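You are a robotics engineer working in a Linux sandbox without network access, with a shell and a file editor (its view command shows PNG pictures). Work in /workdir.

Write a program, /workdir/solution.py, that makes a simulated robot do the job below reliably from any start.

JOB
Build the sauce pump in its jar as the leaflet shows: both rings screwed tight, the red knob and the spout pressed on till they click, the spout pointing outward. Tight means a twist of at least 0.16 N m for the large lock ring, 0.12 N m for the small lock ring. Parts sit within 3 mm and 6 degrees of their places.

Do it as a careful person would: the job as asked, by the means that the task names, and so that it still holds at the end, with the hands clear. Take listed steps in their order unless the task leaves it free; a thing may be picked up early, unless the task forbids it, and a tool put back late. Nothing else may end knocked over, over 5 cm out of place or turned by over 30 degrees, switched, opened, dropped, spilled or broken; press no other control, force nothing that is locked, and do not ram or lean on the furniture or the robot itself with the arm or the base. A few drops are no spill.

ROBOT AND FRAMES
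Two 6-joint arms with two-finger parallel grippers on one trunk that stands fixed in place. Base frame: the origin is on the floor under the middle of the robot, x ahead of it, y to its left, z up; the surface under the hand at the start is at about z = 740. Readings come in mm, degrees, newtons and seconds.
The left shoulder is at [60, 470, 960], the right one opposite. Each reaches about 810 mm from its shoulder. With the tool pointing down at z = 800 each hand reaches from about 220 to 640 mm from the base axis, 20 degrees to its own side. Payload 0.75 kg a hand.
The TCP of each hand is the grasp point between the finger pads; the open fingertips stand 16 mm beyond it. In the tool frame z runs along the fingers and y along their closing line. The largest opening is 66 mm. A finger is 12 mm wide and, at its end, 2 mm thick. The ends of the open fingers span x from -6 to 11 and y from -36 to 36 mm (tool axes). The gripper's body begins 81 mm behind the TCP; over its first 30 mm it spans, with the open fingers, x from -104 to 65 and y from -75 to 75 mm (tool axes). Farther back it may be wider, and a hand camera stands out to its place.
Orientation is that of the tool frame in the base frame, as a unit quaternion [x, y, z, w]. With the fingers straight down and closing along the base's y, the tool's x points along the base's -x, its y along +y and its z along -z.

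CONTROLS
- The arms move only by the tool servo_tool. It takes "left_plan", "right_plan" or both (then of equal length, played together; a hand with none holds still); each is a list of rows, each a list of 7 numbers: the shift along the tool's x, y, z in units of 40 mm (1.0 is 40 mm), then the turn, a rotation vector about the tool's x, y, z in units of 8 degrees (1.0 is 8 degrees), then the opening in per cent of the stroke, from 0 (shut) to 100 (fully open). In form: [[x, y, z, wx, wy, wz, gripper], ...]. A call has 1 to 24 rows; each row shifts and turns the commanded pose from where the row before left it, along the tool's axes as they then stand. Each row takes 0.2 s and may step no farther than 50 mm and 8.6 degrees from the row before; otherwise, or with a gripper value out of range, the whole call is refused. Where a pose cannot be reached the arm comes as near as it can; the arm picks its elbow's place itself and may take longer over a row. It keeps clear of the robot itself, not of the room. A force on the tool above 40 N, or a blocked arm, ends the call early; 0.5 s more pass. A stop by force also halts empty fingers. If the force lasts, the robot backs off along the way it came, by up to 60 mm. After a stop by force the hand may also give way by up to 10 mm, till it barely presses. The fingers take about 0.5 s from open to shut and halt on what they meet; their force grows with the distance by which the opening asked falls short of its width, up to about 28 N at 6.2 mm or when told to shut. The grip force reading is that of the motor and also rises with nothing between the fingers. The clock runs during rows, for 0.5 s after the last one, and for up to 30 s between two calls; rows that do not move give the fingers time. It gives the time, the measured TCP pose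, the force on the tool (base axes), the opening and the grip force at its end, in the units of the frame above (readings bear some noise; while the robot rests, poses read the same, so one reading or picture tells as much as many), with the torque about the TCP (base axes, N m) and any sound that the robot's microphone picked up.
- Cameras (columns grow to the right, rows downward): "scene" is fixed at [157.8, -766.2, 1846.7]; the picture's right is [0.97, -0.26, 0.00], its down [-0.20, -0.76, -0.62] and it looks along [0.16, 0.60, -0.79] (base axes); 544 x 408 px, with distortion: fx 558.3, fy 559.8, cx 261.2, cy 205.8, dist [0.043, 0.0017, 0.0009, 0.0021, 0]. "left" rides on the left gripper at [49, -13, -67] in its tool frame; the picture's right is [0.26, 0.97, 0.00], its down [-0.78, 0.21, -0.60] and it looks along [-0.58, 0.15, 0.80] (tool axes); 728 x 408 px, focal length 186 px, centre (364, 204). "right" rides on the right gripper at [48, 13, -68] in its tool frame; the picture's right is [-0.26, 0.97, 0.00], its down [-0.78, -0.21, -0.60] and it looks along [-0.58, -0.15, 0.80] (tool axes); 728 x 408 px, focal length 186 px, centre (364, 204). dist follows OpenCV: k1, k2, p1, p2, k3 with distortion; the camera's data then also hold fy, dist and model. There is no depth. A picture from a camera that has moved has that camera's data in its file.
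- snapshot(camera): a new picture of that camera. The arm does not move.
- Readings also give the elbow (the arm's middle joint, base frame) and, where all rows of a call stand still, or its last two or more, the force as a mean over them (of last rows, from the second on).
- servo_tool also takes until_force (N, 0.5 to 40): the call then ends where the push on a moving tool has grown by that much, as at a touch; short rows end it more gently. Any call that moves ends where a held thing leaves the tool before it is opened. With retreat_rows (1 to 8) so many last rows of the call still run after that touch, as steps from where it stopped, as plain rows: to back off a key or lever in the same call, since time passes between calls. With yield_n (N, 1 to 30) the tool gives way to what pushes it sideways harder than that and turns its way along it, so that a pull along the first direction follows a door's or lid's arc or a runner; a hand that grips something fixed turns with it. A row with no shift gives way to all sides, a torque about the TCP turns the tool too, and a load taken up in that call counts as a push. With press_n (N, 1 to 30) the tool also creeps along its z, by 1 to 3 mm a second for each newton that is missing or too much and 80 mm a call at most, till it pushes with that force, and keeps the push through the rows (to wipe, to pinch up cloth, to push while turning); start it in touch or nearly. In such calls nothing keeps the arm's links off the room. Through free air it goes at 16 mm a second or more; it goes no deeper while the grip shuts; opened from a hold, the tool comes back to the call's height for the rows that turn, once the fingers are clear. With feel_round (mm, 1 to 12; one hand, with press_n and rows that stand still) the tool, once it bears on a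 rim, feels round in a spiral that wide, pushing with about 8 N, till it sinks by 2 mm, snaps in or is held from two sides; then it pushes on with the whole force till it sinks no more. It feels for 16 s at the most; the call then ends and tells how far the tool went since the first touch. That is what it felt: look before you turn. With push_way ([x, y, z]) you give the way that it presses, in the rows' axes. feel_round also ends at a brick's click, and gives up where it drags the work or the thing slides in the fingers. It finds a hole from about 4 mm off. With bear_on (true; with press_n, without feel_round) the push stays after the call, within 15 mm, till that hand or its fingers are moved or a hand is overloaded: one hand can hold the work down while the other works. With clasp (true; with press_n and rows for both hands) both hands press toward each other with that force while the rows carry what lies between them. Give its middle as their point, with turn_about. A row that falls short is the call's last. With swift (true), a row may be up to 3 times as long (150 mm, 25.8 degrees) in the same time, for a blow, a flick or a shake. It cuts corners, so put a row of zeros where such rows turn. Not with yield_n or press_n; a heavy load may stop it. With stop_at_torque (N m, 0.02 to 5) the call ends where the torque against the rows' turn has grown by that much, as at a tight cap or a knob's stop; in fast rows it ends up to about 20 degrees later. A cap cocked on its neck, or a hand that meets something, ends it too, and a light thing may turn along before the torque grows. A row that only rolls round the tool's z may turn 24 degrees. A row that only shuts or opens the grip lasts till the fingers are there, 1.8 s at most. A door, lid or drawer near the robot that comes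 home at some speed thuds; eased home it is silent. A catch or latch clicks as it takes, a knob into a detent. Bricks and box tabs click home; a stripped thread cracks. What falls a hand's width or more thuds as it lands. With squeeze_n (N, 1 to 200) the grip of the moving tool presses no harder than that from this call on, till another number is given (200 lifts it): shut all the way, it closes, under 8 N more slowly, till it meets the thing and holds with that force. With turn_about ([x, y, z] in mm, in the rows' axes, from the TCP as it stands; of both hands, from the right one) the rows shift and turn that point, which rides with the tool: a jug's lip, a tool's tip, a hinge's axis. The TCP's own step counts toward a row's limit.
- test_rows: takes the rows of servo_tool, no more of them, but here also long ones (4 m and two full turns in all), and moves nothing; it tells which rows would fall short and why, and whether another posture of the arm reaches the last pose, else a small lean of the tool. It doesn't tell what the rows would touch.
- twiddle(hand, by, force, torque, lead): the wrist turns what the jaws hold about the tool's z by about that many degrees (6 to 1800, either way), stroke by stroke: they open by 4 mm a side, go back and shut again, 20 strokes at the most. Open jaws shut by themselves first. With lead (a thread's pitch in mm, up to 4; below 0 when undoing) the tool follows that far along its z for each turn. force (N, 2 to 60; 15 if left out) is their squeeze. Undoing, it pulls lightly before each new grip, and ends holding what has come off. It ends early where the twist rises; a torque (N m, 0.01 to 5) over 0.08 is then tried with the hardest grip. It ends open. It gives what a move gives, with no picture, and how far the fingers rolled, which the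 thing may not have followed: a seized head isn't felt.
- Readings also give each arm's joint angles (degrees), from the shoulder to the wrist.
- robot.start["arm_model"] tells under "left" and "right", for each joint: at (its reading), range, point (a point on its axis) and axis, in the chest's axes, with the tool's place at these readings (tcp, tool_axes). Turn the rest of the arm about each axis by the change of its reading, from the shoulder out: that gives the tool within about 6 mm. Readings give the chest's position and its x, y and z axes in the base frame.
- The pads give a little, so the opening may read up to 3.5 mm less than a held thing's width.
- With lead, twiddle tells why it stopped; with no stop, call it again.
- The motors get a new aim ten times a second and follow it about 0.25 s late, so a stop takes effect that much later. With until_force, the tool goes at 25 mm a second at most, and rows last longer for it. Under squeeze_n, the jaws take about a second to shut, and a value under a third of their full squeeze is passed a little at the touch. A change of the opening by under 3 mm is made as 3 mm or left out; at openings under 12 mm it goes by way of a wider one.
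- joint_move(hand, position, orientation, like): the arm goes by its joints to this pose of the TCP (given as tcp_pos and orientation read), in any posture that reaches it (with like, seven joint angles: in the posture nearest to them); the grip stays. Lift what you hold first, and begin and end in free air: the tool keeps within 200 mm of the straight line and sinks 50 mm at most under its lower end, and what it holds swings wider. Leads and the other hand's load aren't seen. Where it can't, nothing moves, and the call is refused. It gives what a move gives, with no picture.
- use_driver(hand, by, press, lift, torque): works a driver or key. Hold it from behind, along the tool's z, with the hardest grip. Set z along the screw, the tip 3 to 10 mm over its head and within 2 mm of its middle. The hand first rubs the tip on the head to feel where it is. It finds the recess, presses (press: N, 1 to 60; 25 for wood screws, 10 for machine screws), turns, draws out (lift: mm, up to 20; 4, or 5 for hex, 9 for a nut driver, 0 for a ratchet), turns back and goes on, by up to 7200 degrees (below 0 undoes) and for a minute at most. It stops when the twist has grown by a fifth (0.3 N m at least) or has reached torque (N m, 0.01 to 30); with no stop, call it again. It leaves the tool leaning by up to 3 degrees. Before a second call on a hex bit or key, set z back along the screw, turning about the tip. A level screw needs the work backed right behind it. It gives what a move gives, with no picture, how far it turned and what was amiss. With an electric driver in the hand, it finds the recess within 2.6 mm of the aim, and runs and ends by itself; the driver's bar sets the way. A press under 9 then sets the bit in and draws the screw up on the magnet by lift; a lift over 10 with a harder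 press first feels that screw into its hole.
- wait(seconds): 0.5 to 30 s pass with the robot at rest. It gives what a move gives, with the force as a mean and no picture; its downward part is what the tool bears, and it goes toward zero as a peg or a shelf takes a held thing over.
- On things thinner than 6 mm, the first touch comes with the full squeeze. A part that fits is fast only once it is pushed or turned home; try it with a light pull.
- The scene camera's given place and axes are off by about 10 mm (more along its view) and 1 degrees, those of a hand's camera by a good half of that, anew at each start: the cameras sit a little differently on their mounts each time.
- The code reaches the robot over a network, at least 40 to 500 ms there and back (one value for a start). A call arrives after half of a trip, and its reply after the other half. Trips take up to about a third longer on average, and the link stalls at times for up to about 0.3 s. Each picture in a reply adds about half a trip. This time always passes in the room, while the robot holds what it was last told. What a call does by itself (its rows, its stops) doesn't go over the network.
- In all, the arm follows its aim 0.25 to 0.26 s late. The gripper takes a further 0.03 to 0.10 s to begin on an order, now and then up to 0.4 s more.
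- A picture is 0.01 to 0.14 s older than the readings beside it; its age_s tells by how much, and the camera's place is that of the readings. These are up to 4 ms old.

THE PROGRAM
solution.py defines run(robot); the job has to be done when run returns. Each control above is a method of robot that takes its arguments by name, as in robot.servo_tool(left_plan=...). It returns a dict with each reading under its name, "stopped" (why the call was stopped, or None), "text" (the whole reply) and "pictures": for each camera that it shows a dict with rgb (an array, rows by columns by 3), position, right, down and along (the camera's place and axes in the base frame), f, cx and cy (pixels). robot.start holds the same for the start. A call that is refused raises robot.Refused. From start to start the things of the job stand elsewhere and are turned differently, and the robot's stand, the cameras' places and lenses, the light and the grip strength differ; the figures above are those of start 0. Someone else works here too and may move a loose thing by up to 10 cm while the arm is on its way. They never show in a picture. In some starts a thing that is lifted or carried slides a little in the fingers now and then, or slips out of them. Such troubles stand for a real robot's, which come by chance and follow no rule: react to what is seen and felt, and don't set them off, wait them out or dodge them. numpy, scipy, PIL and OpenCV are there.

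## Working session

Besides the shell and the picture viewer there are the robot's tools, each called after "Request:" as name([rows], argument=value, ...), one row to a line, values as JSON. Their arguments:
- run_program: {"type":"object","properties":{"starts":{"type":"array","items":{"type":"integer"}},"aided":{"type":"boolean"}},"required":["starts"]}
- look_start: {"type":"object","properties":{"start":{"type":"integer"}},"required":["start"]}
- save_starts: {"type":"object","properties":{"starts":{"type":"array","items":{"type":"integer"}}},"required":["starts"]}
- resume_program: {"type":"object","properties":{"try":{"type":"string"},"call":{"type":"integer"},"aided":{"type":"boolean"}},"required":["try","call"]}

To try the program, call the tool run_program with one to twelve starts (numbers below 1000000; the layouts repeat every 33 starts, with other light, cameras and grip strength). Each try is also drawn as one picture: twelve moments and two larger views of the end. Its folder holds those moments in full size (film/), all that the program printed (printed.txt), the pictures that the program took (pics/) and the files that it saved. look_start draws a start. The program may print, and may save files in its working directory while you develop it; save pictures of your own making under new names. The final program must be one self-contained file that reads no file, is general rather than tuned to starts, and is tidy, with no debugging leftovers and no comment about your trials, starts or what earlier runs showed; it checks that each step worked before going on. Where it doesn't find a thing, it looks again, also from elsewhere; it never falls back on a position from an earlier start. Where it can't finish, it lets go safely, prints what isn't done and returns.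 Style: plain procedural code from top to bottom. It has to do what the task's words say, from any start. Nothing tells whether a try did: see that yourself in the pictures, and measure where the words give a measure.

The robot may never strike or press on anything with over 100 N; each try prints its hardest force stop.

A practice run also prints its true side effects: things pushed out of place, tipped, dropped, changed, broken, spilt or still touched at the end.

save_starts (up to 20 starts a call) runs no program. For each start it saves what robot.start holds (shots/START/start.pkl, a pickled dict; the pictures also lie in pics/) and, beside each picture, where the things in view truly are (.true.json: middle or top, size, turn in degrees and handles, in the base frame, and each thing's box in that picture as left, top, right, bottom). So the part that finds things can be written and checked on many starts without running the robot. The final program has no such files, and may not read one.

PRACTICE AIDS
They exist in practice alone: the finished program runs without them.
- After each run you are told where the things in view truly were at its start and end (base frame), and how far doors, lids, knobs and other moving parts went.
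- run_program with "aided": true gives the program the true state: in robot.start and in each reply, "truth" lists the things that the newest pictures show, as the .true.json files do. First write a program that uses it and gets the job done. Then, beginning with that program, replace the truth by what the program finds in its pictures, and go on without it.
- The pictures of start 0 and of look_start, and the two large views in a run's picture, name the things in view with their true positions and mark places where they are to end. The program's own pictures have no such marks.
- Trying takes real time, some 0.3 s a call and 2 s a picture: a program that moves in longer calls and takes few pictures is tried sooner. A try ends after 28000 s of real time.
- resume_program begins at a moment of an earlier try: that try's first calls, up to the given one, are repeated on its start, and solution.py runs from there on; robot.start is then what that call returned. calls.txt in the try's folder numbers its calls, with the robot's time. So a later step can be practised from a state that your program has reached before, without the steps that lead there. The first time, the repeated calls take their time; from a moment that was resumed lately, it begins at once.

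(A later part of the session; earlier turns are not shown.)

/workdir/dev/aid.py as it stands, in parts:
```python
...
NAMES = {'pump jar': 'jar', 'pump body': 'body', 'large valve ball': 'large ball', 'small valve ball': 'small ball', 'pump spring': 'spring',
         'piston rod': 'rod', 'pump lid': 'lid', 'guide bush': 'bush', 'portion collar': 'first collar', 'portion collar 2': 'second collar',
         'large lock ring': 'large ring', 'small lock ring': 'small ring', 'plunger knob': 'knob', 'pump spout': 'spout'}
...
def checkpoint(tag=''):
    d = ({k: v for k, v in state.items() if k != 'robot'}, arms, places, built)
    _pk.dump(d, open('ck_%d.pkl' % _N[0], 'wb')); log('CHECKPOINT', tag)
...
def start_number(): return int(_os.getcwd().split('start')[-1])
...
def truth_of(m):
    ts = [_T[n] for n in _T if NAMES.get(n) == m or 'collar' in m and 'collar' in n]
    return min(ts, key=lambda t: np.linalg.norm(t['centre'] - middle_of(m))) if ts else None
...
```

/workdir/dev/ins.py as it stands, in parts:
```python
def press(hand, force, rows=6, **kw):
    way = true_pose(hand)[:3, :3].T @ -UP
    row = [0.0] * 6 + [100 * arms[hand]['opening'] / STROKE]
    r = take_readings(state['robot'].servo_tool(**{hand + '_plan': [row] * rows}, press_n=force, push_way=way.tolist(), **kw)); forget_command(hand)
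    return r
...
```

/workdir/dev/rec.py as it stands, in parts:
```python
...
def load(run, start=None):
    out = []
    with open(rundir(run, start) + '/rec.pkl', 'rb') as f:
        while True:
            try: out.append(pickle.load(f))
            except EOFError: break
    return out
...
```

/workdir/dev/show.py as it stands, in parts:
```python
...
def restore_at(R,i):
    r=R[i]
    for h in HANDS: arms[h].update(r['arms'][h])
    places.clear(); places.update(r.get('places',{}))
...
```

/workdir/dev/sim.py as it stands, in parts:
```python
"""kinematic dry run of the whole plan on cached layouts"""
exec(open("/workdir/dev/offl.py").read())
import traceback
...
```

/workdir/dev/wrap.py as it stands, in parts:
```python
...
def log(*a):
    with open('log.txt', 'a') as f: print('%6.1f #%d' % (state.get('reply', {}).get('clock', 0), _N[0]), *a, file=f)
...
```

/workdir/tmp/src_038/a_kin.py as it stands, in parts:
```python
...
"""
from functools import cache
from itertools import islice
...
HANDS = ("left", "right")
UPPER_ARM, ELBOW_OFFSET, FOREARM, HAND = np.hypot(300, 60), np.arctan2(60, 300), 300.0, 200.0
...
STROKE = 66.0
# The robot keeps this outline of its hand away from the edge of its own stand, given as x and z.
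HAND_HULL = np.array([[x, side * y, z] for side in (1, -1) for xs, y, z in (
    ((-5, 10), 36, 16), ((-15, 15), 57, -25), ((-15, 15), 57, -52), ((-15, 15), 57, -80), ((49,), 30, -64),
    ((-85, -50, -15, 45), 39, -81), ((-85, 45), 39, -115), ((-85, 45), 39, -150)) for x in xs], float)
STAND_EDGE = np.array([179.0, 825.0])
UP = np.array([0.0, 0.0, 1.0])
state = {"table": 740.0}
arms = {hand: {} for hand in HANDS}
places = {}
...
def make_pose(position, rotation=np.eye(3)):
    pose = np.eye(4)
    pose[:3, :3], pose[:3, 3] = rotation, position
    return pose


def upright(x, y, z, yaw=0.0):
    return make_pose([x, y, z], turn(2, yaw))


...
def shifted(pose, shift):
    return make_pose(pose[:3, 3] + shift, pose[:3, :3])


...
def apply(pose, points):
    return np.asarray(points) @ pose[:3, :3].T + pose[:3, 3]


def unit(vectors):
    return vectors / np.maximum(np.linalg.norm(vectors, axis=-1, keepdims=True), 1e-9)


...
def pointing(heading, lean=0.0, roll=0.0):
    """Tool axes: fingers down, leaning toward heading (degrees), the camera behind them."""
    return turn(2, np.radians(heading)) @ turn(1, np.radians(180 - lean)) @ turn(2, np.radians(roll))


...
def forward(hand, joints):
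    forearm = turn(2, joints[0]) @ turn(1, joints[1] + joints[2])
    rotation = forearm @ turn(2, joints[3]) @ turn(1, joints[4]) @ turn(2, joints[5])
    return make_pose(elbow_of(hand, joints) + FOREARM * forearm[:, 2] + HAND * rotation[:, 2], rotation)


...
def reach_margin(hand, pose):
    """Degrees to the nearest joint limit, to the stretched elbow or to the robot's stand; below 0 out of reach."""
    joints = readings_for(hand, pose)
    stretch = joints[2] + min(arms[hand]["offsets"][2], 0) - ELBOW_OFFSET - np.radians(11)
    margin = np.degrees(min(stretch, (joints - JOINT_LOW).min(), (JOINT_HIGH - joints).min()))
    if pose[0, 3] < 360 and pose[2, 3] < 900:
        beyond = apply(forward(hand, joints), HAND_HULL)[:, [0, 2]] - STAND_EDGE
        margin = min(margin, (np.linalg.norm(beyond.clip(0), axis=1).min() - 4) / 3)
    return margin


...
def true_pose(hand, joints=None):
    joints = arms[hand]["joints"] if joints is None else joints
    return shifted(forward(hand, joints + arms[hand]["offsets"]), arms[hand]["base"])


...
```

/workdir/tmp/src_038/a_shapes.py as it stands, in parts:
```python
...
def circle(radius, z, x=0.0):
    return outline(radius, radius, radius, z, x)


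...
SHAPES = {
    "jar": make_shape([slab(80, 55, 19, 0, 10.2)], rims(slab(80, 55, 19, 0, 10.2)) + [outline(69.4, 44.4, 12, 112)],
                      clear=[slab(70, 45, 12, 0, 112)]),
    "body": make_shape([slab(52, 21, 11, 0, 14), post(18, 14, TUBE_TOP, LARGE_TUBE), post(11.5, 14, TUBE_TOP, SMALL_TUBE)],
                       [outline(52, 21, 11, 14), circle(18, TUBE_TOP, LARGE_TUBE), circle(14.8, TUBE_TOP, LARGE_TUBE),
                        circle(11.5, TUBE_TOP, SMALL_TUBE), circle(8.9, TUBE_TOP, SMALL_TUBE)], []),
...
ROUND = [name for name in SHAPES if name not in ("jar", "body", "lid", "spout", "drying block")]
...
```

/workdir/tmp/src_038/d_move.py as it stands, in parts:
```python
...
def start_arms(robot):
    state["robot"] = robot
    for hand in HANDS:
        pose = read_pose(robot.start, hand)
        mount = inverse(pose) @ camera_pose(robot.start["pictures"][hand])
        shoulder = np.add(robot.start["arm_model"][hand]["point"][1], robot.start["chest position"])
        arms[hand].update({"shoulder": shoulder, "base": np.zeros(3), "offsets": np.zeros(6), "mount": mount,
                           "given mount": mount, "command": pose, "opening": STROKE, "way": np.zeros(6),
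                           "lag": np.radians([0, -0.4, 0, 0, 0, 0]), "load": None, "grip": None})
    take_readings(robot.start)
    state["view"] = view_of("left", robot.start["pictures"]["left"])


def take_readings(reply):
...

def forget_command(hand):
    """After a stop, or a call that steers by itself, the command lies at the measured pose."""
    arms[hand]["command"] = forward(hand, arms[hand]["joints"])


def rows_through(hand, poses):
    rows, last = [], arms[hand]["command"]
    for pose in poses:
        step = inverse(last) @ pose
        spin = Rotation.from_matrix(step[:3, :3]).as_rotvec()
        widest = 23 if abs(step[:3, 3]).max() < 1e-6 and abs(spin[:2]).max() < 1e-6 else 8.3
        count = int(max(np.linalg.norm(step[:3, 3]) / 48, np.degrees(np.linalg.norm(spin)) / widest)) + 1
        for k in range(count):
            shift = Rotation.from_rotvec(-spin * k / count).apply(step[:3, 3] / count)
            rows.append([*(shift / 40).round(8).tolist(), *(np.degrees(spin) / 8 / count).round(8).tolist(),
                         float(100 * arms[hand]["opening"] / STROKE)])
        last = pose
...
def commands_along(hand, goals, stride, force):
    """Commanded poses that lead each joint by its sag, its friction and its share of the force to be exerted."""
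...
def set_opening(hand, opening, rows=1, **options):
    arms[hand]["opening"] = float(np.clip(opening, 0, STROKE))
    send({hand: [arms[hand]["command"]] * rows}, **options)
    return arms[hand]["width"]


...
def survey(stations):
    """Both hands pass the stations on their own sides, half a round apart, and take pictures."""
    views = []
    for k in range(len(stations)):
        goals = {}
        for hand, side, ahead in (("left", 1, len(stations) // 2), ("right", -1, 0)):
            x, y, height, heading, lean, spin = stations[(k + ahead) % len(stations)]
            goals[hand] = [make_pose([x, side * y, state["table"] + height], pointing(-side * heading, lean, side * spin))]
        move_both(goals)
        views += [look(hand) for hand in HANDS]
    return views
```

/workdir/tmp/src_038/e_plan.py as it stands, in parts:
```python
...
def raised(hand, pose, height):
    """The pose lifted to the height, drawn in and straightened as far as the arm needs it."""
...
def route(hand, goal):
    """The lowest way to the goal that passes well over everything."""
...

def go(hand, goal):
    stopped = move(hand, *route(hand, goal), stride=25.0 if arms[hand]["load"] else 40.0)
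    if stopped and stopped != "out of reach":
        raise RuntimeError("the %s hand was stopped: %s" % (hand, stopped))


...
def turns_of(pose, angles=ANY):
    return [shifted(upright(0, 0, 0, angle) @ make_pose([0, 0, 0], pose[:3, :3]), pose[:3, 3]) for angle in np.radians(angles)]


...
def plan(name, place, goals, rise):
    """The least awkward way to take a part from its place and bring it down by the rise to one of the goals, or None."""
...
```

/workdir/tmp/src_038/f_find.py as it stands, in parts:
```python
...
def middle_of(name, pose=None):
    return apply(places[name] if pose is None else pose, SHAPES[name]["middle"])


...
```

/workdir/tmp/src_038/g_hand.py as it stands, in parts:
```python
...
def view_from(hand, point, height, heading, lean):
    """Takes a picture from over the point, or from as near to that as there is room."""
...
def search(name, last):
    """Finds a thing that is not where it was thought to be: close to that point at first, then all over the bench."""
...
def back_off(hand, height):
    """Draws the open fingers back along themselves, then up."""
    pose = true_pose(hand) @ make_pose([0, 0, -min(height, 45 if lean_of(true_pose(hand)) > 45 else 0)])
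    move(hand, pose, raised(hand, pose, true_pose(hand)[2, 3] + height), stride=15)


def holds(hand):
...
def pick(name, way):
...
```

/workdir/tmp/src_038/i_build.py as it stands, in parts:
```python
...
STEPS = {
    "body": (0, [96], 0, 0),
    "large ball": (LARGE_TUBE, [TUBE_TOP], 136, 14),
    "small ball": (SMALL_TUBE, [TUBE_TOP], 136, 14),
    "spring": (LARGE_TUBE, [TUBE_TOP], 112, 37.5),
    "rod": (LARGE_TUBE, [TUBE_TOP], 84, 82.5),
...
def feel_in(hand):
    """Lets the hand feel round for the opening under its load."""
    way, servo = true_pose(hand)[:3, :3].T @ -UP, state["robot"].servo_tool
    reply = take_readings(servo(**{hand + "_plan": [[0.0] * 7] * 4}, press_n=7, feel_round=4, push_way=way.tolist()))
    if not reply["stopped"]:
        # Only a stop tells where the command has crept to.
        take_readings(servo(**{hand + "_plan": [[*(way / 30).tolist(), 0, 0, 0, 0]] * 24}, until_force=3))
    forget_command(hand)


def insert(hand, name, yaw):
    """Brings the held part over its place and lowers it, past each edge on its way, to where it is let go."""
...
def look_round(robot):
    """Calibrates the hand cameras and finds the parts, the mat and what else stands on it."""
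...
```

```bash
cd /workdir; cat > dev/ed.py <<'E'
def sub(p,a,b,n=1):
    p='/workdir/src/'+p if '/' not in p else p
    s=open(p).read(); assert s.count(a)>=1,('missing',p,a[:60]); assert n==0 or s.count(a)==n,('count',s.count(a),a[:60]); open(p,'w').write(s.replace(a,b))
def fn(p,name,text):
    """replace a top-level function"""
    import re
    p='/workdir/src/'+p; s=open(p).read(); m=re.search(r'^(@cache\n)?def %s\(.*?(?=\n\n\n|\Z)'%name,s,re.S|re.M); assert m,name
    rest=s[m.end():]
    open(p,'w').write(s[:m.start()]+text.strip('\n')+(rest if rest.strip() else '\n') if text.strip() else s[:m.start()]+rest.lstrip('\n'))
E
python3 - <<'E'
import sys; sys.path.insert(0,'/workdir/dev')
from ed import *
sub('a_kin.py','''    if pose[0, 3] < 360 and pose[2, 3] < 900:
        beyond = apply(forward(hand, joints), HAND_HULL)[:, [0, 2]] - STAND_EDGE
        margin = min(margin, (np.linalg.norm(beyond.clip(0), axis=1).min() - 4) / 3)
''','''    if pose[0, 3] < 450:
        beyond = apply(forward(hand, joints), HAND_HULL)[:, [0, 2]] - STAND_EDGES
        margin = min(margin, (np.linalg.norm(beyond.clip(0), axis=1).min() - 4) / 3)
''')
sub('a_kin.py','''# The robot keeps this outline of its hand away from the edge of its own stand, given as x and z.''','''# The robot keeps each of these points of its hand and wrist ahead of or above an edge of its own stand, given as x and z.''')
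sub('a_kin.py','''((-85, 45), 39, -150)) for x in xs], float)
STAND_EDGE = np.array([179.0, 825.0])''','''((-85, 45), 39, -150)) for x in xs] + [[0, 0, -HAND]] * 2)
STAND_EDGES = np.array([[179, 825]] * (len(HAND_HULL) - 2) + [[145, 985], [215, 850]])''')
fn('d_move.py','forget_command','''
def forget_command(hand):
    """After a stop, or a call that steers by itself, the command lies only about at the measured pose."""
    arms[hand].update(command=forward(hand, arms[hand]["joints"] + arms[hand]["lag"] / 2), unsure=True)


def renew_command(hand):
    """Rows are steps from the commanded pose; where that is not known exactly, a move by the joints sets it."""
    arm = arms[hand]
    if arm["unsure"]:
        pose = forward(hand, arm["joints"] + arm["lag"])
        with suppress(state["robot"].Refused):
            reply = state["robot"].joint_move(hand=hand, position=pose[:3, 3].tolist(), like=state["reply"][hand + "_joint angles"],
                                              orientation=Rotation.from_matrix(pose[:3, :3]).as_quat().tolist())
            arm.update(command=pose, unsure=bool(take_readings(reply)["stopped"]))
''')
sub('a_kin.py','from functools','from contextlib import suppress\nfrom functools')
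sub('d_move.py','''"lag": np.radians([0, -0.4, 0, 0, 0, 0]), "load": None, "grip": None})
    take_readings(robot.start)
''','''"lag": np.radians([0, -0.8, -0.3, 0, 0, 0]), "unsure": True, "load": None, "grip": None})
    take_readings(robot.start)
''')
sub('d_move.py','''    views = []
    for k in range(len(stations)):''','''    views = []
    for hand in HANDS:
        renew_command(hand)
    for k in range(len(stations)):''')
sub('e_plan.py','''def go(hand, goal):
''','''def go(hand, goal):
    renew_command(hand)
''')
sub('g_hand.py','''true_pose(hand)[2, 3] + height), stride=15)
''','''true_pose(hand)[2, 3] + height), stride=15)
    renew_command(hand)
''')
sub('i_build.py','''    way, servo = true_pose(hand)[:3, :3].T @ -UP, state["robot"].servo_tool
    reply = take_readings(servo(**{hand + "_plan": [[0.0] * 7] * 4}, press_n=7, feel_round=4, push_way=way.tolist()))
    if not reply["stopped"]:
        # Only a stop tells where the command has crept to.
        take_readings(servo(**{hand + "_plan": [[*(way / 30).tolist(), 0, 0, 0, 0]] * 24}, until_force=3))
''','''    way = true_pose(hand)[:3, :3].T @ -UP
    take_readings(state["robot"].servo_tool(**{hand + "_plan": [[0.0] * 7] * 4}, press_n=7, feel_round=4, push_way=way.tolist()))
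''')
E
cat > dev/e20.py <<'E'
def main(robot):
    look_round(robot); rng = np.random.default_rng(start_number())
    for name in rng.permutation(list(STEPS)):
        name = str(name)
        try:
            t = truth_of(name)
            if name != 'spout' and t['tilt'] > 20 and 'ball' not in name or np.linalg.norm(t['centre'] - middle_of(name)) > 25: log('SKIP', name); continue
            goals = [shifted(p, 150 * UP) for p in turns_of(places[name])]
            way = plan(name, places[name], goals, 4)
            if not way or not pick(name, way): continue
            hand = way['hand']; p0 = true_pose(hand)
            goal = raised(hand, make_pose([380, 0, 0], pointing(-50 if hand == 'left' else 50, 20)), 975 + (100 if name in ('body', 'rod') else 0))
            cmds = commands_along(hand, route(hand, goal), 25.0, 0 * UP)
            rows = rows_through(hand, cmds)[:24]; k = int(rng.integers(1, max(2, min(9, len(rows) - 2))))
            for r in rows[k:]: r[6] = min(100.0, 100 * (arms[hand]['width'] + 4.5) / STROKE)
            TAG[0] = 'drop ' + name
            take_readings(robot.servo_tool(**{hand + '_plan': rows[:k + 4]})); forget_command(hand); arms[hand]['load'] = None; arms[hand]['opening'] = STROKE
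            here = true_pose(hand)[:3, 3]; before = places.pop(name); take_readings(robot.wait(seconds=2))
            last = (here + p0[:3, 3]) / 2 * [1, 1, 0] + [0, 0, 745]
            outward = unit((last - arms[hand]["shoulder"]) * [1, 1, 0]); heading = np.degrees(np.arctan2(outward[1], outward[0]))
            TAG[0] = 'seek ' + name
            for back, aside, swing in ((110, 0, 0), (50, 70, -35), (50, -70, 35), (0, 0, 0)):
                view_from(hand, last - back * outward + aside * np.cross(UP, outward), 165, heading + swing, 15)
            places[name] = before; t = truth_of(name); del places[name]
            log('DROP', name, 'row', k, 'from', p0[:3, 3], 'hand', here, 'now', t['centre'], 'tilt', t['tilt'], 'yaw', t['yaw'])
            r = np.ptp(SHAPES[name]['corners'], axis=0).max() / 2
            state['clutter'] = np.vstack([state['clutter'], *[circle(r, z) + np.array(t['centre']) for z in (0, min(r, 30))]])
            checkpoint('drop ' + name)
        except RuntimeError as e:
            log('ERR', name, e)
            for h in HANDS:
                if arms[h]['load']: arms[h]['load'] = None; set_opening(h, STROKE); back_off(h, 80)
E
dev/build.sh dev/e20.py
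```

```text
(no output)
```

Request:
run_program(starts=[108,111,113,117,120,125], aided=true)

```text
start 108: the program ran to its end; ended at 615 s after 365 calls; force stops 0; side effects: none; picture: runs/040_start108/film.png
truly, at the start (base frame, mm): pump jar middle [595.0, 57.0, 796.0], turned 93.0 degrees; pump body middle [617.0, 433.0, 806.0], turned -36.0 degrees; large valve ball middle [495.0, 100.0, 749.0], turned 29.0 degrees; small valve ball middle [472.0, 48.0, 747.0], turned -122.0 degrees; pump spring middle [311.0, 249.0, 762.0], turned 105.0 degrees; piston rod middle [541.0, 317.0, 798.0], turned 113.0 degrees; pump lid middle [401.0, 185.0, 751.0], turned -92.0 degrees; guide bush middle [307.0, -26.0, 751.0], turned -174.0 degrees; portion collar middle [447.0, -274.0, 745.0], turned 102.0 degrees; portion collar middle [570.0, 216.0, 745.0], turned 33.0 degrees; large lock ring middle [384.0, -100.0, 754.0], turned 25.0 degrees; small lock ring middle [380.0, 44.0, 747.0], turned 14.0 degrees; plunger knob middle [680.0, -251.0, 751.0], turned -148.0 degrees; pump spout middle [628.0, -151.0, 751.0], turned 74.0 degrees; drying block middle [555.0, -170.0, 750.0], turned -90.0 degrees
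truly, at the end (base frame, mm): pump jar middle [595.0, 57.0, 796.0], turned 93.0 degrees; pump body middle [505.0, 285.0, 760.0], turned -47.0 degrees; large valve ball middle [504.0, 16.0, 749.0], turned 116.0 degrees; small valve ball middle [426.0, -11.0, 747.0], turned -130.0 degrees; piston rod middle [550.0, 173.0, 756.0], turned 47.0 degrees; pump lid middle [393.0, 103.0, 760.0], turned -80.0 degrees; guide bush middle [310.0, -27.0, 751.0], turned -175.0 degrees; portion collar middle [449.0, -158.0, 745.0], turned 118.0 degrees; portion collar middle [552.0, 200.0, 745.0], turned 22.0 degrees; large lock ring middle [400.0, -52.0, 754.0], turned 42.0 degrees; plunger knob middle [563.0, -172.0, 771.0], turned -134.0 degrees; pump spout middle [662.0, -111.0, 751.0], turned 66.0 degrees; drying block middle [555.0, -170.0, 750.0], turned -90.0 degrees; wooden grip middle [480.0, 460.0, 780.0], turned 90.0 degrees; sauce pump leaflet middle [820.0, 17.0, 873.0], turned -89.0 degrees

start 111: the program ran to its end; ended at 468 s after 335 calls; force stops 0; side effects: none; picture: runs/040_start111/film.png
truly, at the start (base frame, mm): pump jar middle [549.0, 8.0, 796.0], turned -167.0 degrees; pump body middle [579.0, 150.0, 806.0], turned 51.0 degrees; large valve ball middle [293.0, -134.0, 749.0], turned -18.0 degrees; small valve ball middle [518.0, -267.0, 747.0], turned -139.0 degrees; pump spring middle [432.0, 301.0, 762.0], turned -121.0 degrees; piston rod middle [422.0, 380.0, 798.0], turned 102.0 degrees; pump lid middle [454.0, 173.0, 751.0], turned -94.0 degrees; guide bush middle [354.0, -117.0, 751.0], turned 159.0 degrees; portion collar middle [314.0, 69.0, 745.0], turned -152.0 degrees; portion collar middle [312.0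, 259.0, 745.0], turned 95.0 degrees; large lock ring middle [452.0, -251.0, 754.0], turned 167.0 degrees; small lock ring middle [382.0, 55.0, 747.0], turned 87.0 degrees; plunger knob middle [418.0, -49.0, 751.0], turned -90.0 degrees; pump spout middle [636.0, -227.0, 751.0], turned 86.0 degrees; drying block middle [555.0, -170.0, 750.0], turned -90.0 degrees
truly, at the end (base frame, mm): pump jar middle [549.0, 8.0, 796.0], turned -167.0 degrees; pump body middle [483.0, 217.0, 771.0], turned 55.0 degrees; large valve ball middle [320.0, -96.0, 749.0], turned -14.0 degrees; small valve ball middle [433.0, -345.0, 745.0], turned -96.0 degrees; pump spring middle [425.0, 264.0, 762.0], turned -118.0 degrees; piston rod middle [422.0, 379.0, 798.0], turned 102.0 degrees; pump lid middle [449.0, 169.0, 751.0], turned -92.0 degrees; guide bush middle [438.0, 32.0, 751.0], turned -159.0 degrees; portion collar middle [351.0, 31.0, 745.0], turned -153.0 degrees; large lock ring middle [468.0, -132.0, 754.0], turned 157.0 degrees; small lock ring middle [381.0, 33.0, 747.0], turned 102.0 degrees; plunger knob middle [321.0, -50.0, 751.0], turned -43.0 degrees; pump spout middle [625.0, -229.0, 751.0], turned 88.0 degrees; wooden grip middle [480.0, 460.0, 780.0], turned 90.0 degrees; end knob middle [390.0, 480.0, 750.0], turned 90.0 degrees; heat guard middle [410.0, 570.0, 747.0], turned 90.0 degrees

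start 113: the program ran to its end; ended at 560 s after 290 calls; force stops 0; side effects: none; picture: runs/040_start113/film.png
truly, at the start (base frame, mm): pump jar middle [524.0, -39.0, 796.0], turned -86.0 degrees; pump body middle [551.0, 244.0, 806.0], turned -172.0 degrees; large valve ball middle [324.0, -7.0, 749.0], turned -4.0 degrees; small valve ball middle [307.0, -129.0, 747.0], turned -13.0 degrees; pump spring middle [352.0, 264.0, 762.0], turned 138.0 degrees; piston rod middle [527.0, 331.0, 798.0], turned 61.0 degrees; pump lid middle [363.0, 117.0, 751.0], turned -106.0 degrees; guide bush middle [532.0, 130.0, 751.0], turned -161.0 degrees; portion collar middle [347.0, -156.0, 745.0], turned -37.0 degrees; portion collar middle [430.0, -137.0, 745.0], turned -41.0 degrees; large lock ring middle [440.0, -256.0, 754.0], turned -131.0 degrees; small lock ring middle [630.0, -152.0, 747.0], turned -93.0 degrees; plunger knob middle [456.0, -331.0, 751.0], turned -91.0 degrees; pump spout middle [613.0, -62.0, 751.0], turned 102.0 degrees; drying block middle [555.0, -220.0, 750.0], turned -90.0 degrees; wooden grip middle [480.0, 410.0, 780.0], turned 90.0 degrees
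truly, at the end (base frame, mm): pump jar middle [524.0, -39.0, 796.0], turned -86.0 degrees; pump body middle [456.0, 157.0, 806.0], turned 159.0 degrees; large valve ball middle [338.0, -7.0, 749.0], turned -7.0 degrees; small valve ball middle [344.0, -61.0, 747.0], turned -18.0 degrees; pump spring middle [350.0, 283.0, 762.0], turned 144.0 degrees; piston rod middle [553.0, 220.0, 750.0], turned 33.0 degrees; pump lid middle [352.0, 209.0, 751.0], turned -143.0 degrees; guide bush middle [578.0, 115.0, 751.0], turned -170.0 degrees; portion collar middle [348.0, -148.0, 745.0], turned -37.0 degrees; portion collar middle [423.0, -95.0, 751.0], turned 155.0 degrees; large lock ring middle [437.0, -205.0, 754.0], turned -131.0 degrees; small lock ring middle [624.0, -155.0, 747.0], turned -94.0 degrees; plunger knob middle [442.0, -270.0, 751.0], turned -85.0 degrees; pump spout middle [613.0, -62.0, 751.0], turned 102.0 degrees; wooden grip middle [480.0, 410.0, 780.0], turned 90.0 degrees; end knob middle [390.0, 430.0, 750.0], turned 90.0 degrees

start 117: the program ran to its end; ended at 563 s after 328 calls; force stops 0; side effects: ri grip was pushed out of place; picture: runs/040_start117/film.png
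truly, at the start (base frame, mm): pump jar middle [551.0, 25.0, 796.0], turned 121.0 degrees; pump body middle [670.0, 428.0, 806.0], turned -107.0 degrees; large valve ball middle [323.0, 99.0, 749.0], turned 153.0 degrees; small valve ball middle [478.0, -270.0, 747.0], turned -86.0 degrees; pump spring middle [388.0, 313.0, 762.0], turned 61.0 degrees; piston rod middle [558.0, 385.0, 798.0], turned 125.0 degrees; pump lid middle [468.0, 197.0, 751.0], turned -173.0 degrees; guide bush middle [585.0, 194.0, 751.0], turned 173.0 degrees; portion collar middle [354.0, 108.0, 745.0], turned -154.0 degrees; portion collar middle [317.0, -7.0, 745.0], turned -179.0 degrees; large lock ring middle [417.0, -270.0, 754.0], turned 57.0 degrees; small lock ring middle [379.0, 7.0, 747.0], turned -145.0 degrees; plunger knob middle [349.0, -104.0, 751.0], turned 68.0 degrees; pump spout middle [488.0, -140.0, 751.0], turned 103.0 degrees
truly, at the end (base frame, mm): pump jar middle [551.0, 25.0, 796.0], turned 121.0 degrees; pump body middle [538.0, 491.0, 760.0], turned -98.0 degrees; large valve ball middle [358.0, 34.0, 749.0], turned 149.0 degrees; small valve ball middle [418.0, -107.0, 775.0], turned -73.0 degrees; pump spring middle [387.0, 298.0, 762.0], turned 59.0 degrees; piston rod middle [547.0, 248.0, 750.0], turned -150.0 degrees; pump lid middle [464.0, 193.0, 751.0], turned -175.0 degrees; guide bush middle [606.0, 207.0, 754.0], turned 112.0 degrees; portion collar middle [378.0, 88.0, 745.0], turned 106.0 degrees; portion collar middle [340.0, -2.0, 745.0], turned 174.0 degrees; large lock ring middle [402.0, -101.0, 754.0], turned 56.0 degrees; small lock ring middle [424.0, -58.0, 747.0], turned -141.0 degrees; plunger knob middle [354.0, -104.0,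 751.0], turned 69.0 degrees; pump spout middle [483.0, -135.0, 751.0], turned 105.0 degrees; end knob middle [439.0, 479.0, 750.0], turned 91.0 degrees; wooden grip middle [475.0, 496.0, 753.0], turned -114.0 degrees

start 120: the program ran to its end; ended at 370 s after 256 calls; force stops 0; side effects: none; picture: runs/040_start120/film.png
truly, at the start (base frame, mm): pump jar middle [490.0, -133.0, 796.0], turned 90.0 degrees; pump body middle [633.0, 46.0, 806.0], turned 34.0 degrees; large valve ball middle [642.0, -370.0, 749.0], turned -13.0 degrees; small valve ball middle [417.0, -339.0, 747.0], turned 33.0 degrees; pump spring middle [603.0, 169.0, 762.0], turned 84.0 degrees; piston rod middle [538.0, 171.0, 798.0], turned 102.0 degrees; pump lid middle [419.0, 142.0, 751.0], turned 92.0 degrees; guide bush middle [662.0, 136.0, 751.0], turned -157.0 degrees; portion collar middle [372.0, -272.0, 745.0], turned 125.0 degrees; portion collar middle [448.0, 14.0, 745.0], turned 94.0 degrees; large lock ring middle [520.0, 20.0, 754.0], turned -42.0 degrees; small lock ring middle [353.0, -202.0, 747.0], turned 74.0 degrees; plunger knob middle [452.0, -260.0, 751.0], turned 27.0 degrees; pump spout middle [660.0, -71.0, 751.0], turned 89.0 degrees; drying block middle [605.0, -270.0, 750.0], turned -90.0 degrees; wooden grip middle [530.0, 360.0, 780.0], turned 90.0 degrees
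truly, at the end (base frame, mm): pump jar middle [490.0, -133.0, 796.0], turned 90.0 degrees; pump body middle [633.0, 46.0, 806.0], turned 34.0 degrees; large valve ball middle [486.0, 42.0, 749.0], turned 120.0 degrees; small valve ball middle [406.0, -253.0, 747.0], turned 31.0 degrees; pump spring middle [561.0, 230.0, 753.0], turned 29.0 degrees; piston rod middle [525.0, 53.0, 750.0], turned 76.0 degrees; pump lid middle [417.0, 144.0, 751.0], turned 92.0 degrees; guide bush middle [594.0, 100.0, 751.0], turned -159.0 degrees; portion collar middle [325.0, -351.0, 745.0], turned 126.0 degrees; large lock ring middle [418.0, 42.0, 754.0], turned -57.0 degrees; small lock ring middle [355.0, -196.0, 747.0], turned 74.0 degrees; plunger knob middle [428.0, -281.0, 751.0], turned 13.0 degrees; pump spout middle [660.0, -71.0, 751.0], turned 89.0 degrees; drying block middle [605.0, -270.0, 750.0], turned -90.0 degrees; sauce pump leaflet middle [851.0, -40.0, 873.0], turned -96.0 degrees

start 125: the program ran to its end; ended at 435 s after 301 calls; force stops 0; side effects: none; picture: runs/040_start125/film.png
truly, at the start (base frame, mm): pump jar middle [429.0, -35.0, 796.0], turned -88.0 degrees; pump body middle [531.0, 350.0, 806.0], turned 176.0 degrees; large valve ball middle [423.0, -250.0, 749.0], turned -121.0 degrees; pump spring middle [636.0, 275.0, 762.0], turned -116.0 degrees; piston rod middle [294.0, 226.0, 798.0], turned 113.0 degrees; pump lid middle [394.0, 179.0, 751.0], turned -75.0 degrees; guide bush middle [317.0, -88.0, 751.0], turned 3.0 degrees; portion collar middle [359.0, -155.0, 745.0], turned 158.0 degrees; portion collar middle [303.0, -164.0, 745.0], turned -92.0 degrees; large lock ring middle [322.0, -14.0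, 754.0], turned 107.0 degrees; small lock ring middle [318.0, -301.0, 747.0], turned 91.0 degrees; plunger knob middle [527.0, 9.0, 751.0], turned -99.0 degrees; pump spout middle [326.0, -232.0, 751.0], turned -7.0 degrees; drying block middle [505.0, -220.0, 750.0], turned -90.0 degrees; wooden grip middle [430.0, 410.0, 780.0], turned 90.0 degrees; end knob middle [340.0, 430.0, 750.0], turned 90.0 degrees
truly, at the end (base frame, mm): pump jar middle [429.0, -35.0, 796.0], turned -88.0 degrees; pump body middle [509.0, 289.0, 760.0], turned 129.0 degrees; large valve ball middle [408.0, -180.0, 749.0], turned -137.0 degrees; small valve ball middle [531.0, -346.0, 747.0], turned 11.0 degrees; pump spring middle [595.0, 200.0, 753.0], turned -54.0 degrees; piston rod middle [299.0, 217.0, 798.0], turned 112.0 degrees; pump lid middle [380.0, 176.0, 751.0], turned -75.0 degrees; guide bush middle [262.0, -43.0, 751.0], turned -96.0 degrees; portion collar middle [376.0, -141.0, 745.0], turned 154.0 degrees; portion collar middle [355.0, -70.0, 745.0], turned 57.0 degrees; large lock ring middle [322.0, -14.0, 754.0], turned 110.0 degrees; small lock ring middle [327.0, -184.0, 747.0], turned 97.0 degrees; plunger knob middle [527.0, 9.0, 751.0], turned -99.0 degrees; pump spout middle [332.0, -211.0, 751.0], turned 2.0 degrees; wooden grip middle [430.0, 410.0, 780.0], turned 90.0 degrees; end knob middle [340.0, 430.0, 750.0], turned 90.0 degrees
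```

```bash
cd /workdir; grep -h -e DROP -e ERR -e Error runs/040_start*/log.txt | cut -d' ' -f2- | sed 's/^ *[0-9.]* *#[0-9]* //; s/^ *#[0-9]* //; s/\.[0-9]*//g; s/  */ /g' | sort | cut -c1-130
```

```text
DROP body row 3 from [557 128 877] hand [475 68 994] now [483, 217, 771] tilt 90 yaw 55
DROP body row 3 from [584 454 883] hand [520 308 950] now [505, 285, 760] tilt 91 yaw -47
DROP body row 6 from [551 359 884] hand [452 160 993] now [509, 289, 760] tilt 91 yaw 129
DROP body row 6 from [573 249 880] hand [ 444 81 1015] now [457, 147, 812] tilt 7 yaw 170
DROP body row 7 from [670 457 879] hand [ 603 351 1032] now [538, 491, 760] tilt 93 yaw -98
DROP bush row 1 from [306 -21 791] hand [352 -8 904] now [310, -27, 751] tilt 0 yaw -175
DROP bush row 4 from [661 142 791] hand [510 62 888] now [594, 100, 751] tilt 0 yaw -159
DROP bush row 6 from [ 356 -115 794] hand [379 -1 975] now [438, 32, 751] tilt 0 yaw -159
DROP bush row 6 from [317 -81 794] hand [377 -1 978] now [262, -43, 751] tilt 0 yaw -96
DROP bush row 6 from [580 195 791 ] hand [ 578 195 1032] now [606, 207, 754] tilt 123 yaw 112
DROP first collar row 1 from [ 346 -153 785] hand [361 -78 880] now [423, -95, 751] tilt 90 yaw 155
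DROP first collar row 1 from [316 256 786] hand [339 158 857] now [320, 244, 745] tilt 0 yaw 94
DROP first collar row 4 from [563 219 778] hand [515 161 859] now [552, 200, 745] tilt 0 yaw 22
DROP first collar row 6 from [355 109 784 ] hand [379 2 974] now [317, -7, 745] tilt 0 yaw -179
DROP knob row 1 from [ 350 -104 785] hand [366 -47 889] now [354, -104, 751] tilt 0 yaw 69
DROP knob row 3 from [ 455 -331 785] hand [ 421 -184 868] now [442, -270, 751] tilt 0 yaw -85
DROP knob row 3 from [ 457 -264 787 ] hand [ 390 -322 883] now [428, -281, 751] tilt 0 yaw 13
DROP knob row 5 from [417 -54 783] hand [379 -1 973] now [321, -50, 751] tilt 0 yaw -43
DROP knob row 6 from [ 675 -250 777] hand [ 511 -108 889] now [570, -172, 771] tilt 0 yaw -133
DROP large ball row 2 from [322 -4 785] hand [363 -4 925] now [338, -7, 749] tilt 2 yaw -7
DROP large ball row 3 from [488 101 781 ] hand [411 29 916] now [453, 68, 749] tilt 24 yaw 10
DROP large ball row 4 from [ 294 -133 784] hand [361 -27 937] now [327, -76, 749] tilt 24 yaw -22
DROP large ball row 5 from [ 430 -240 783] hand [ 399 -100 912] now [408, -180, 749] tilt 67 yaw -137
DROP large ball row 6 from [ 643 -372 780 ] hand [ 560 -253 896] now [486, 42, 749] tilt 164 yaw 120
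DROP large ball row 6 from [322 100 783] hand [378 2 974] now [358, 34, 749] tilt 159 yaw 149
DROP large ring row 2 from [ 438 -254 789] hand [ 409 -135 875] now [437, -205, 754] tilt 0 yaw -131
DROP large ring row 3 from [383 -96 785] hand [379 -23 934] now [400, -52, 754] tilt 0 yaw 42
DROP large ring row 4 from [ 452 -253 788] hand [406 -98 902] now [468, -132, 754] tilt 0 yaw 157
DROP large ring row 5 from [317 -11 788] hand [379 -1 978] now [322, -14, 754] tilt 0 yaw 110
DROP large ring row 5 from [519 26 781] hand [394 2 958] now [418, 42, 754] tilt 0 yaw -57
DROP large ring row 8 from [ 419 -268 790] hand [383 -39 950] now [402, -101, 754] tilt 0 yaw 56
DROP lid row 2 from [454 196 790] hand [453 196 940] now [464, 193, 751] tilt 0 yaw -175
DROP lid row 2 from [457 185 789] hand [439 147 892] now [452, 169, 751] tilt 0 yaw -92
DROP lid row 4 from [352 102 786] hand [326 259 905] now [352, 209, 751] tilt 0 yaw -143
DROP lid row 5 from [393 170 789 ] hand [ 392 169 1005 ] now [395, 180, 751] tilt 0 yaw -82
DROP lid row 5 from [394 199 791] hand [380 35 942] now [393, 103, 760] tilt 8 yaw -80
DROP lid row 5 from [422 126 790 ] hand [ 422 125 1010] now [417, 144, 751] tilt 0 yaw 92
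DROP rod row 1 from [291 230 864] hand [326 142 943] now [299, 217, 798] tilt 0 yaw 112
DROP rod row 1 from [428 377 864] hand [419 310 935 ] now [422, 379, 798] tilt 0 yaw 102
DROP rod row 3 from [557 384 862] hand [491 242 941] now [547, 248, 750] tilt 95 yaw -150
DROP rod row 5 from [535 318 861] hand [452 146 974] now [550, 173, 756] tilt 89 yaw 47
DROP rod row 6 from [527 330 860] hand [471 204 990] now [553, 220, 750] tilt 95 yaw 33
DROP rod row 8 from [541 172 859] hand [ 389 11 1061] now [521, 39, 750] tilt 95 yaw 69
DROP second collar row 4 from [317 -7 782 ] hand [370 -0 951] now [340, -2, 745] tilt 0 yaw 174
DROP second collar row 5 from [ 449 -266 783] hand [402 -96 905 ] now [449, -158, 745] tilt 180 yaw 118
DROP second collar row 5 from [316 66 783] hand [379 2 970] now [351, 31, 745] tilt 0 yaw -153
DROP second collar row 6 from [ 302 -153 783] hand [371 -14 955] now [355, -70, 745] tilt 180 yaw 57
DROP second collar row 6 from [ 421 -139 782] hand [399 -67 880] now [423, -95, 751] tilt 90 yaw 155
DROP small ball row 3 from [ 593 -317 781] hand [ 468 -354 878] now [531, -346, 747] tilt 27 yaw 11
DROP small ball row 3 from [465 50 780] hand [399 10 931] now [443, 32, 747] tilt 1 yaw -133
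DROP small ball row 4 from [ 423 -339 786] hand [ 401 -172 880] now [406, -253, 747] tilt 61 yaw 31
DROP small ball row 5 from [ 305 -123 785] hand [369 -15 955] now [344, -61, 747] tilt 2 yaw -18
DROP small ball row 6 from [ 518 -270 781] hand [425 -88 910] now [433, -345, 745] tilt 72 yaw -96
DROP small ball row 7 from [ 480 -268 783] hand [398 -57 935] now [418, -107, 775] tilt 13 yaw -73
DROP small ring row 1 from [ 354 -201 783] hand [ 362 -117 863] now [355, -196, 747] tilt 0 yaw 74
DROP small ring row 2 from [ 621 -160 773] hand [ 622 -161 902] now [624, -155, 747] tilt 0 yaw -94
DROP small ring row 3 from [377 7 781] hand [378 1 949] now [424, -58, 747] tilt 180 yaw -141
DROP small ring row 3 from [383 53 782] hand [380 7 951] now [381, 33, 747] tilt 0 yaw 102
DROP small ring row 7 from [ 326 -292 787] hand [365 -81 920] now [327, -184, 747] tilt 0 yaw 97
DROP spout row 1 from [ 488 -171 781] hand [442 -99 862] now [483, -135, 751] tilt 101 yaw 105
DROP spout row 2 from [ 620 -262 783] hand [ 588 -224 878 ] now [625, -229, 751] tilt 101 yaw 88
DROP spout row 3 from [ 329 -249 785] hand [ 349 -148 886] now [332, -211, 751] tilt 101 yaw 2
DROP spout row 5 from [ 605 -173 779 ] hand [483 -77 902] now [662, -111, 751] tilt 101 yaw 66
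DROP spring row 1 from [306 246 807] hand [334 154 870 ] now [313, 241, 762] tilt 0 yaw 104
DROP spring row 1 from [351 262 809 ] hand [361 162 872] now [354, 253, 762] tilt 0 yaw 137
DROP spring row 1 from [388 312 809 ] hand [383 207 864] now [387, 298, 762] tilt 0 yaw 59
DROP spring row 3 from [630 285 810] hand [527 166 879] now [532, 230, 753] tilt 90 yaw -96
DROP spring row 4 from [436 297 808] hand [410 170 903] now [425, 264, 762] tilt 0 yaw -118
DROP spring row 8 from [609 170 807] hand [453 55 943] now [436, 167, 775] tilt 90 yaw 65
ERR small ring the small ring is not to be seen
```

```bash
cd /workdir/dev; cat > gates.py <<'E'
"""gates.py run : errors of pump and part at the first gate, in the survey's gauge"""
from show import *
import re
def truth_dict(R,i):
    T={}
    for r in R[:i+1]:
        seen=set()
        for t in r.get('truth') or []:
            n=t['name']+(' 2' if t['name'] in seen else ''); seen.add(t['name']); T[n]=t
    return T
def tr(T,name,near):
    ts=[T[n] for n in T if NAMES.get(n)==name or 'collar' in name and 'collar' in n]
    return min(ts,key=lambda t:np.linalg.norm(t['centre']-near))
def first_ck(run,s):
    return pickle.load(open(sorted(glob.glob('../runs/%03d_start%d/ck_*.pkl'%(run,s)),key=lambda p:int(p.split('_')[-1][:-4]))[0],'rb'))
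def gauge(R,ck):
    T=truth_dict(R,44); A=[];B=[]
    for n,P in ck[2].items():
        if n in ROUND or n in('jar','lid'):
            m=apply(P,SHAPES[n]['middle']); A.append(tr(T,n,m)['centre'][:2]); B.append(m[:2])
    A,B=np.array(A),np.array(B); a,b=A-A.mean(0),B-B.mean(0); th=np.arctan2((a[:,0]*b[:,1]-a[:,1]*b[:,0]).sum(),(a*b).sum())
    G=upright(0,0,0,th); G[:2,3]=B.mean(0)-G[:2,:2]@A.mean(0); G[2,3]=ck[0]['table']-740
    return G
if __name__=='__main__':
  run=int(sys.argv[1]); S={}
  for d in sorted(glob.glob('../runs/%03d_start*'%run)):
    s=int(d.split('start')[-1]); R=load(run,s); ck=first_ck(run,s); G=gauge(R,ck); seen=set(); print(s,'table %.1f'%ck[0]['table'],end='; ')
    for n,name in re.findall(r'#(\d+) +GATE ([a-z ]+) \d',open(d+'/log.txt').read()):
        if name in seen or name in('body','spout'): continue
        seen.add(name); i=[k for k,r in enumerate(R) if r['n']==int(n)][0]; restore_at(R,i+1); T=truth_dict(R,i)
        h=[h for h in HANDS if arms[h]['load']][0]; y=unit(true_pose(h)[:3,1]*[1,1,0]); F=np.array([np.cross(y,UP),y,UP])
        m=middle_of(name); e1=F@(m-apply(G,tr(T,name,m)['centre'])); e2=F@(apply(places['body'],[0,0,66])-apply(G,T['pump body']['centre']))
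        S.setdefault(name,[]).append(np.r_[e1,e2,e1-e2])
  print()
  for k,v in S.items(): v=np.array(v); print('%-13s'%k,'part',v[:,:3].mean(0).round(1),v[:,:3].std(0).round(1),'pump',v[:,3:6].mean(0).round(1),v[:,3:6].std(0).round(1),'rel',v[:,6:].mean(0).round(1),v[:,6:].std(0).round(1))
E
python3 gates.py 38
```

```text
100 table 741.0; Traceback (most recent call last):
  File "/workdir/dev/gates.py", line 31, in <module>
    h=[h for h in HANDS if arms[h]['load']][0]; y=unit(true_pose(h)[:3,1]*[1,1,0]); F=np.array([np.cross(y,UP),y,UP])
      ~~~~~~~~~~~~~~~~~~~~~~~~~~~~~~~~~~~~~^^^
IndexError: list index out of range
```

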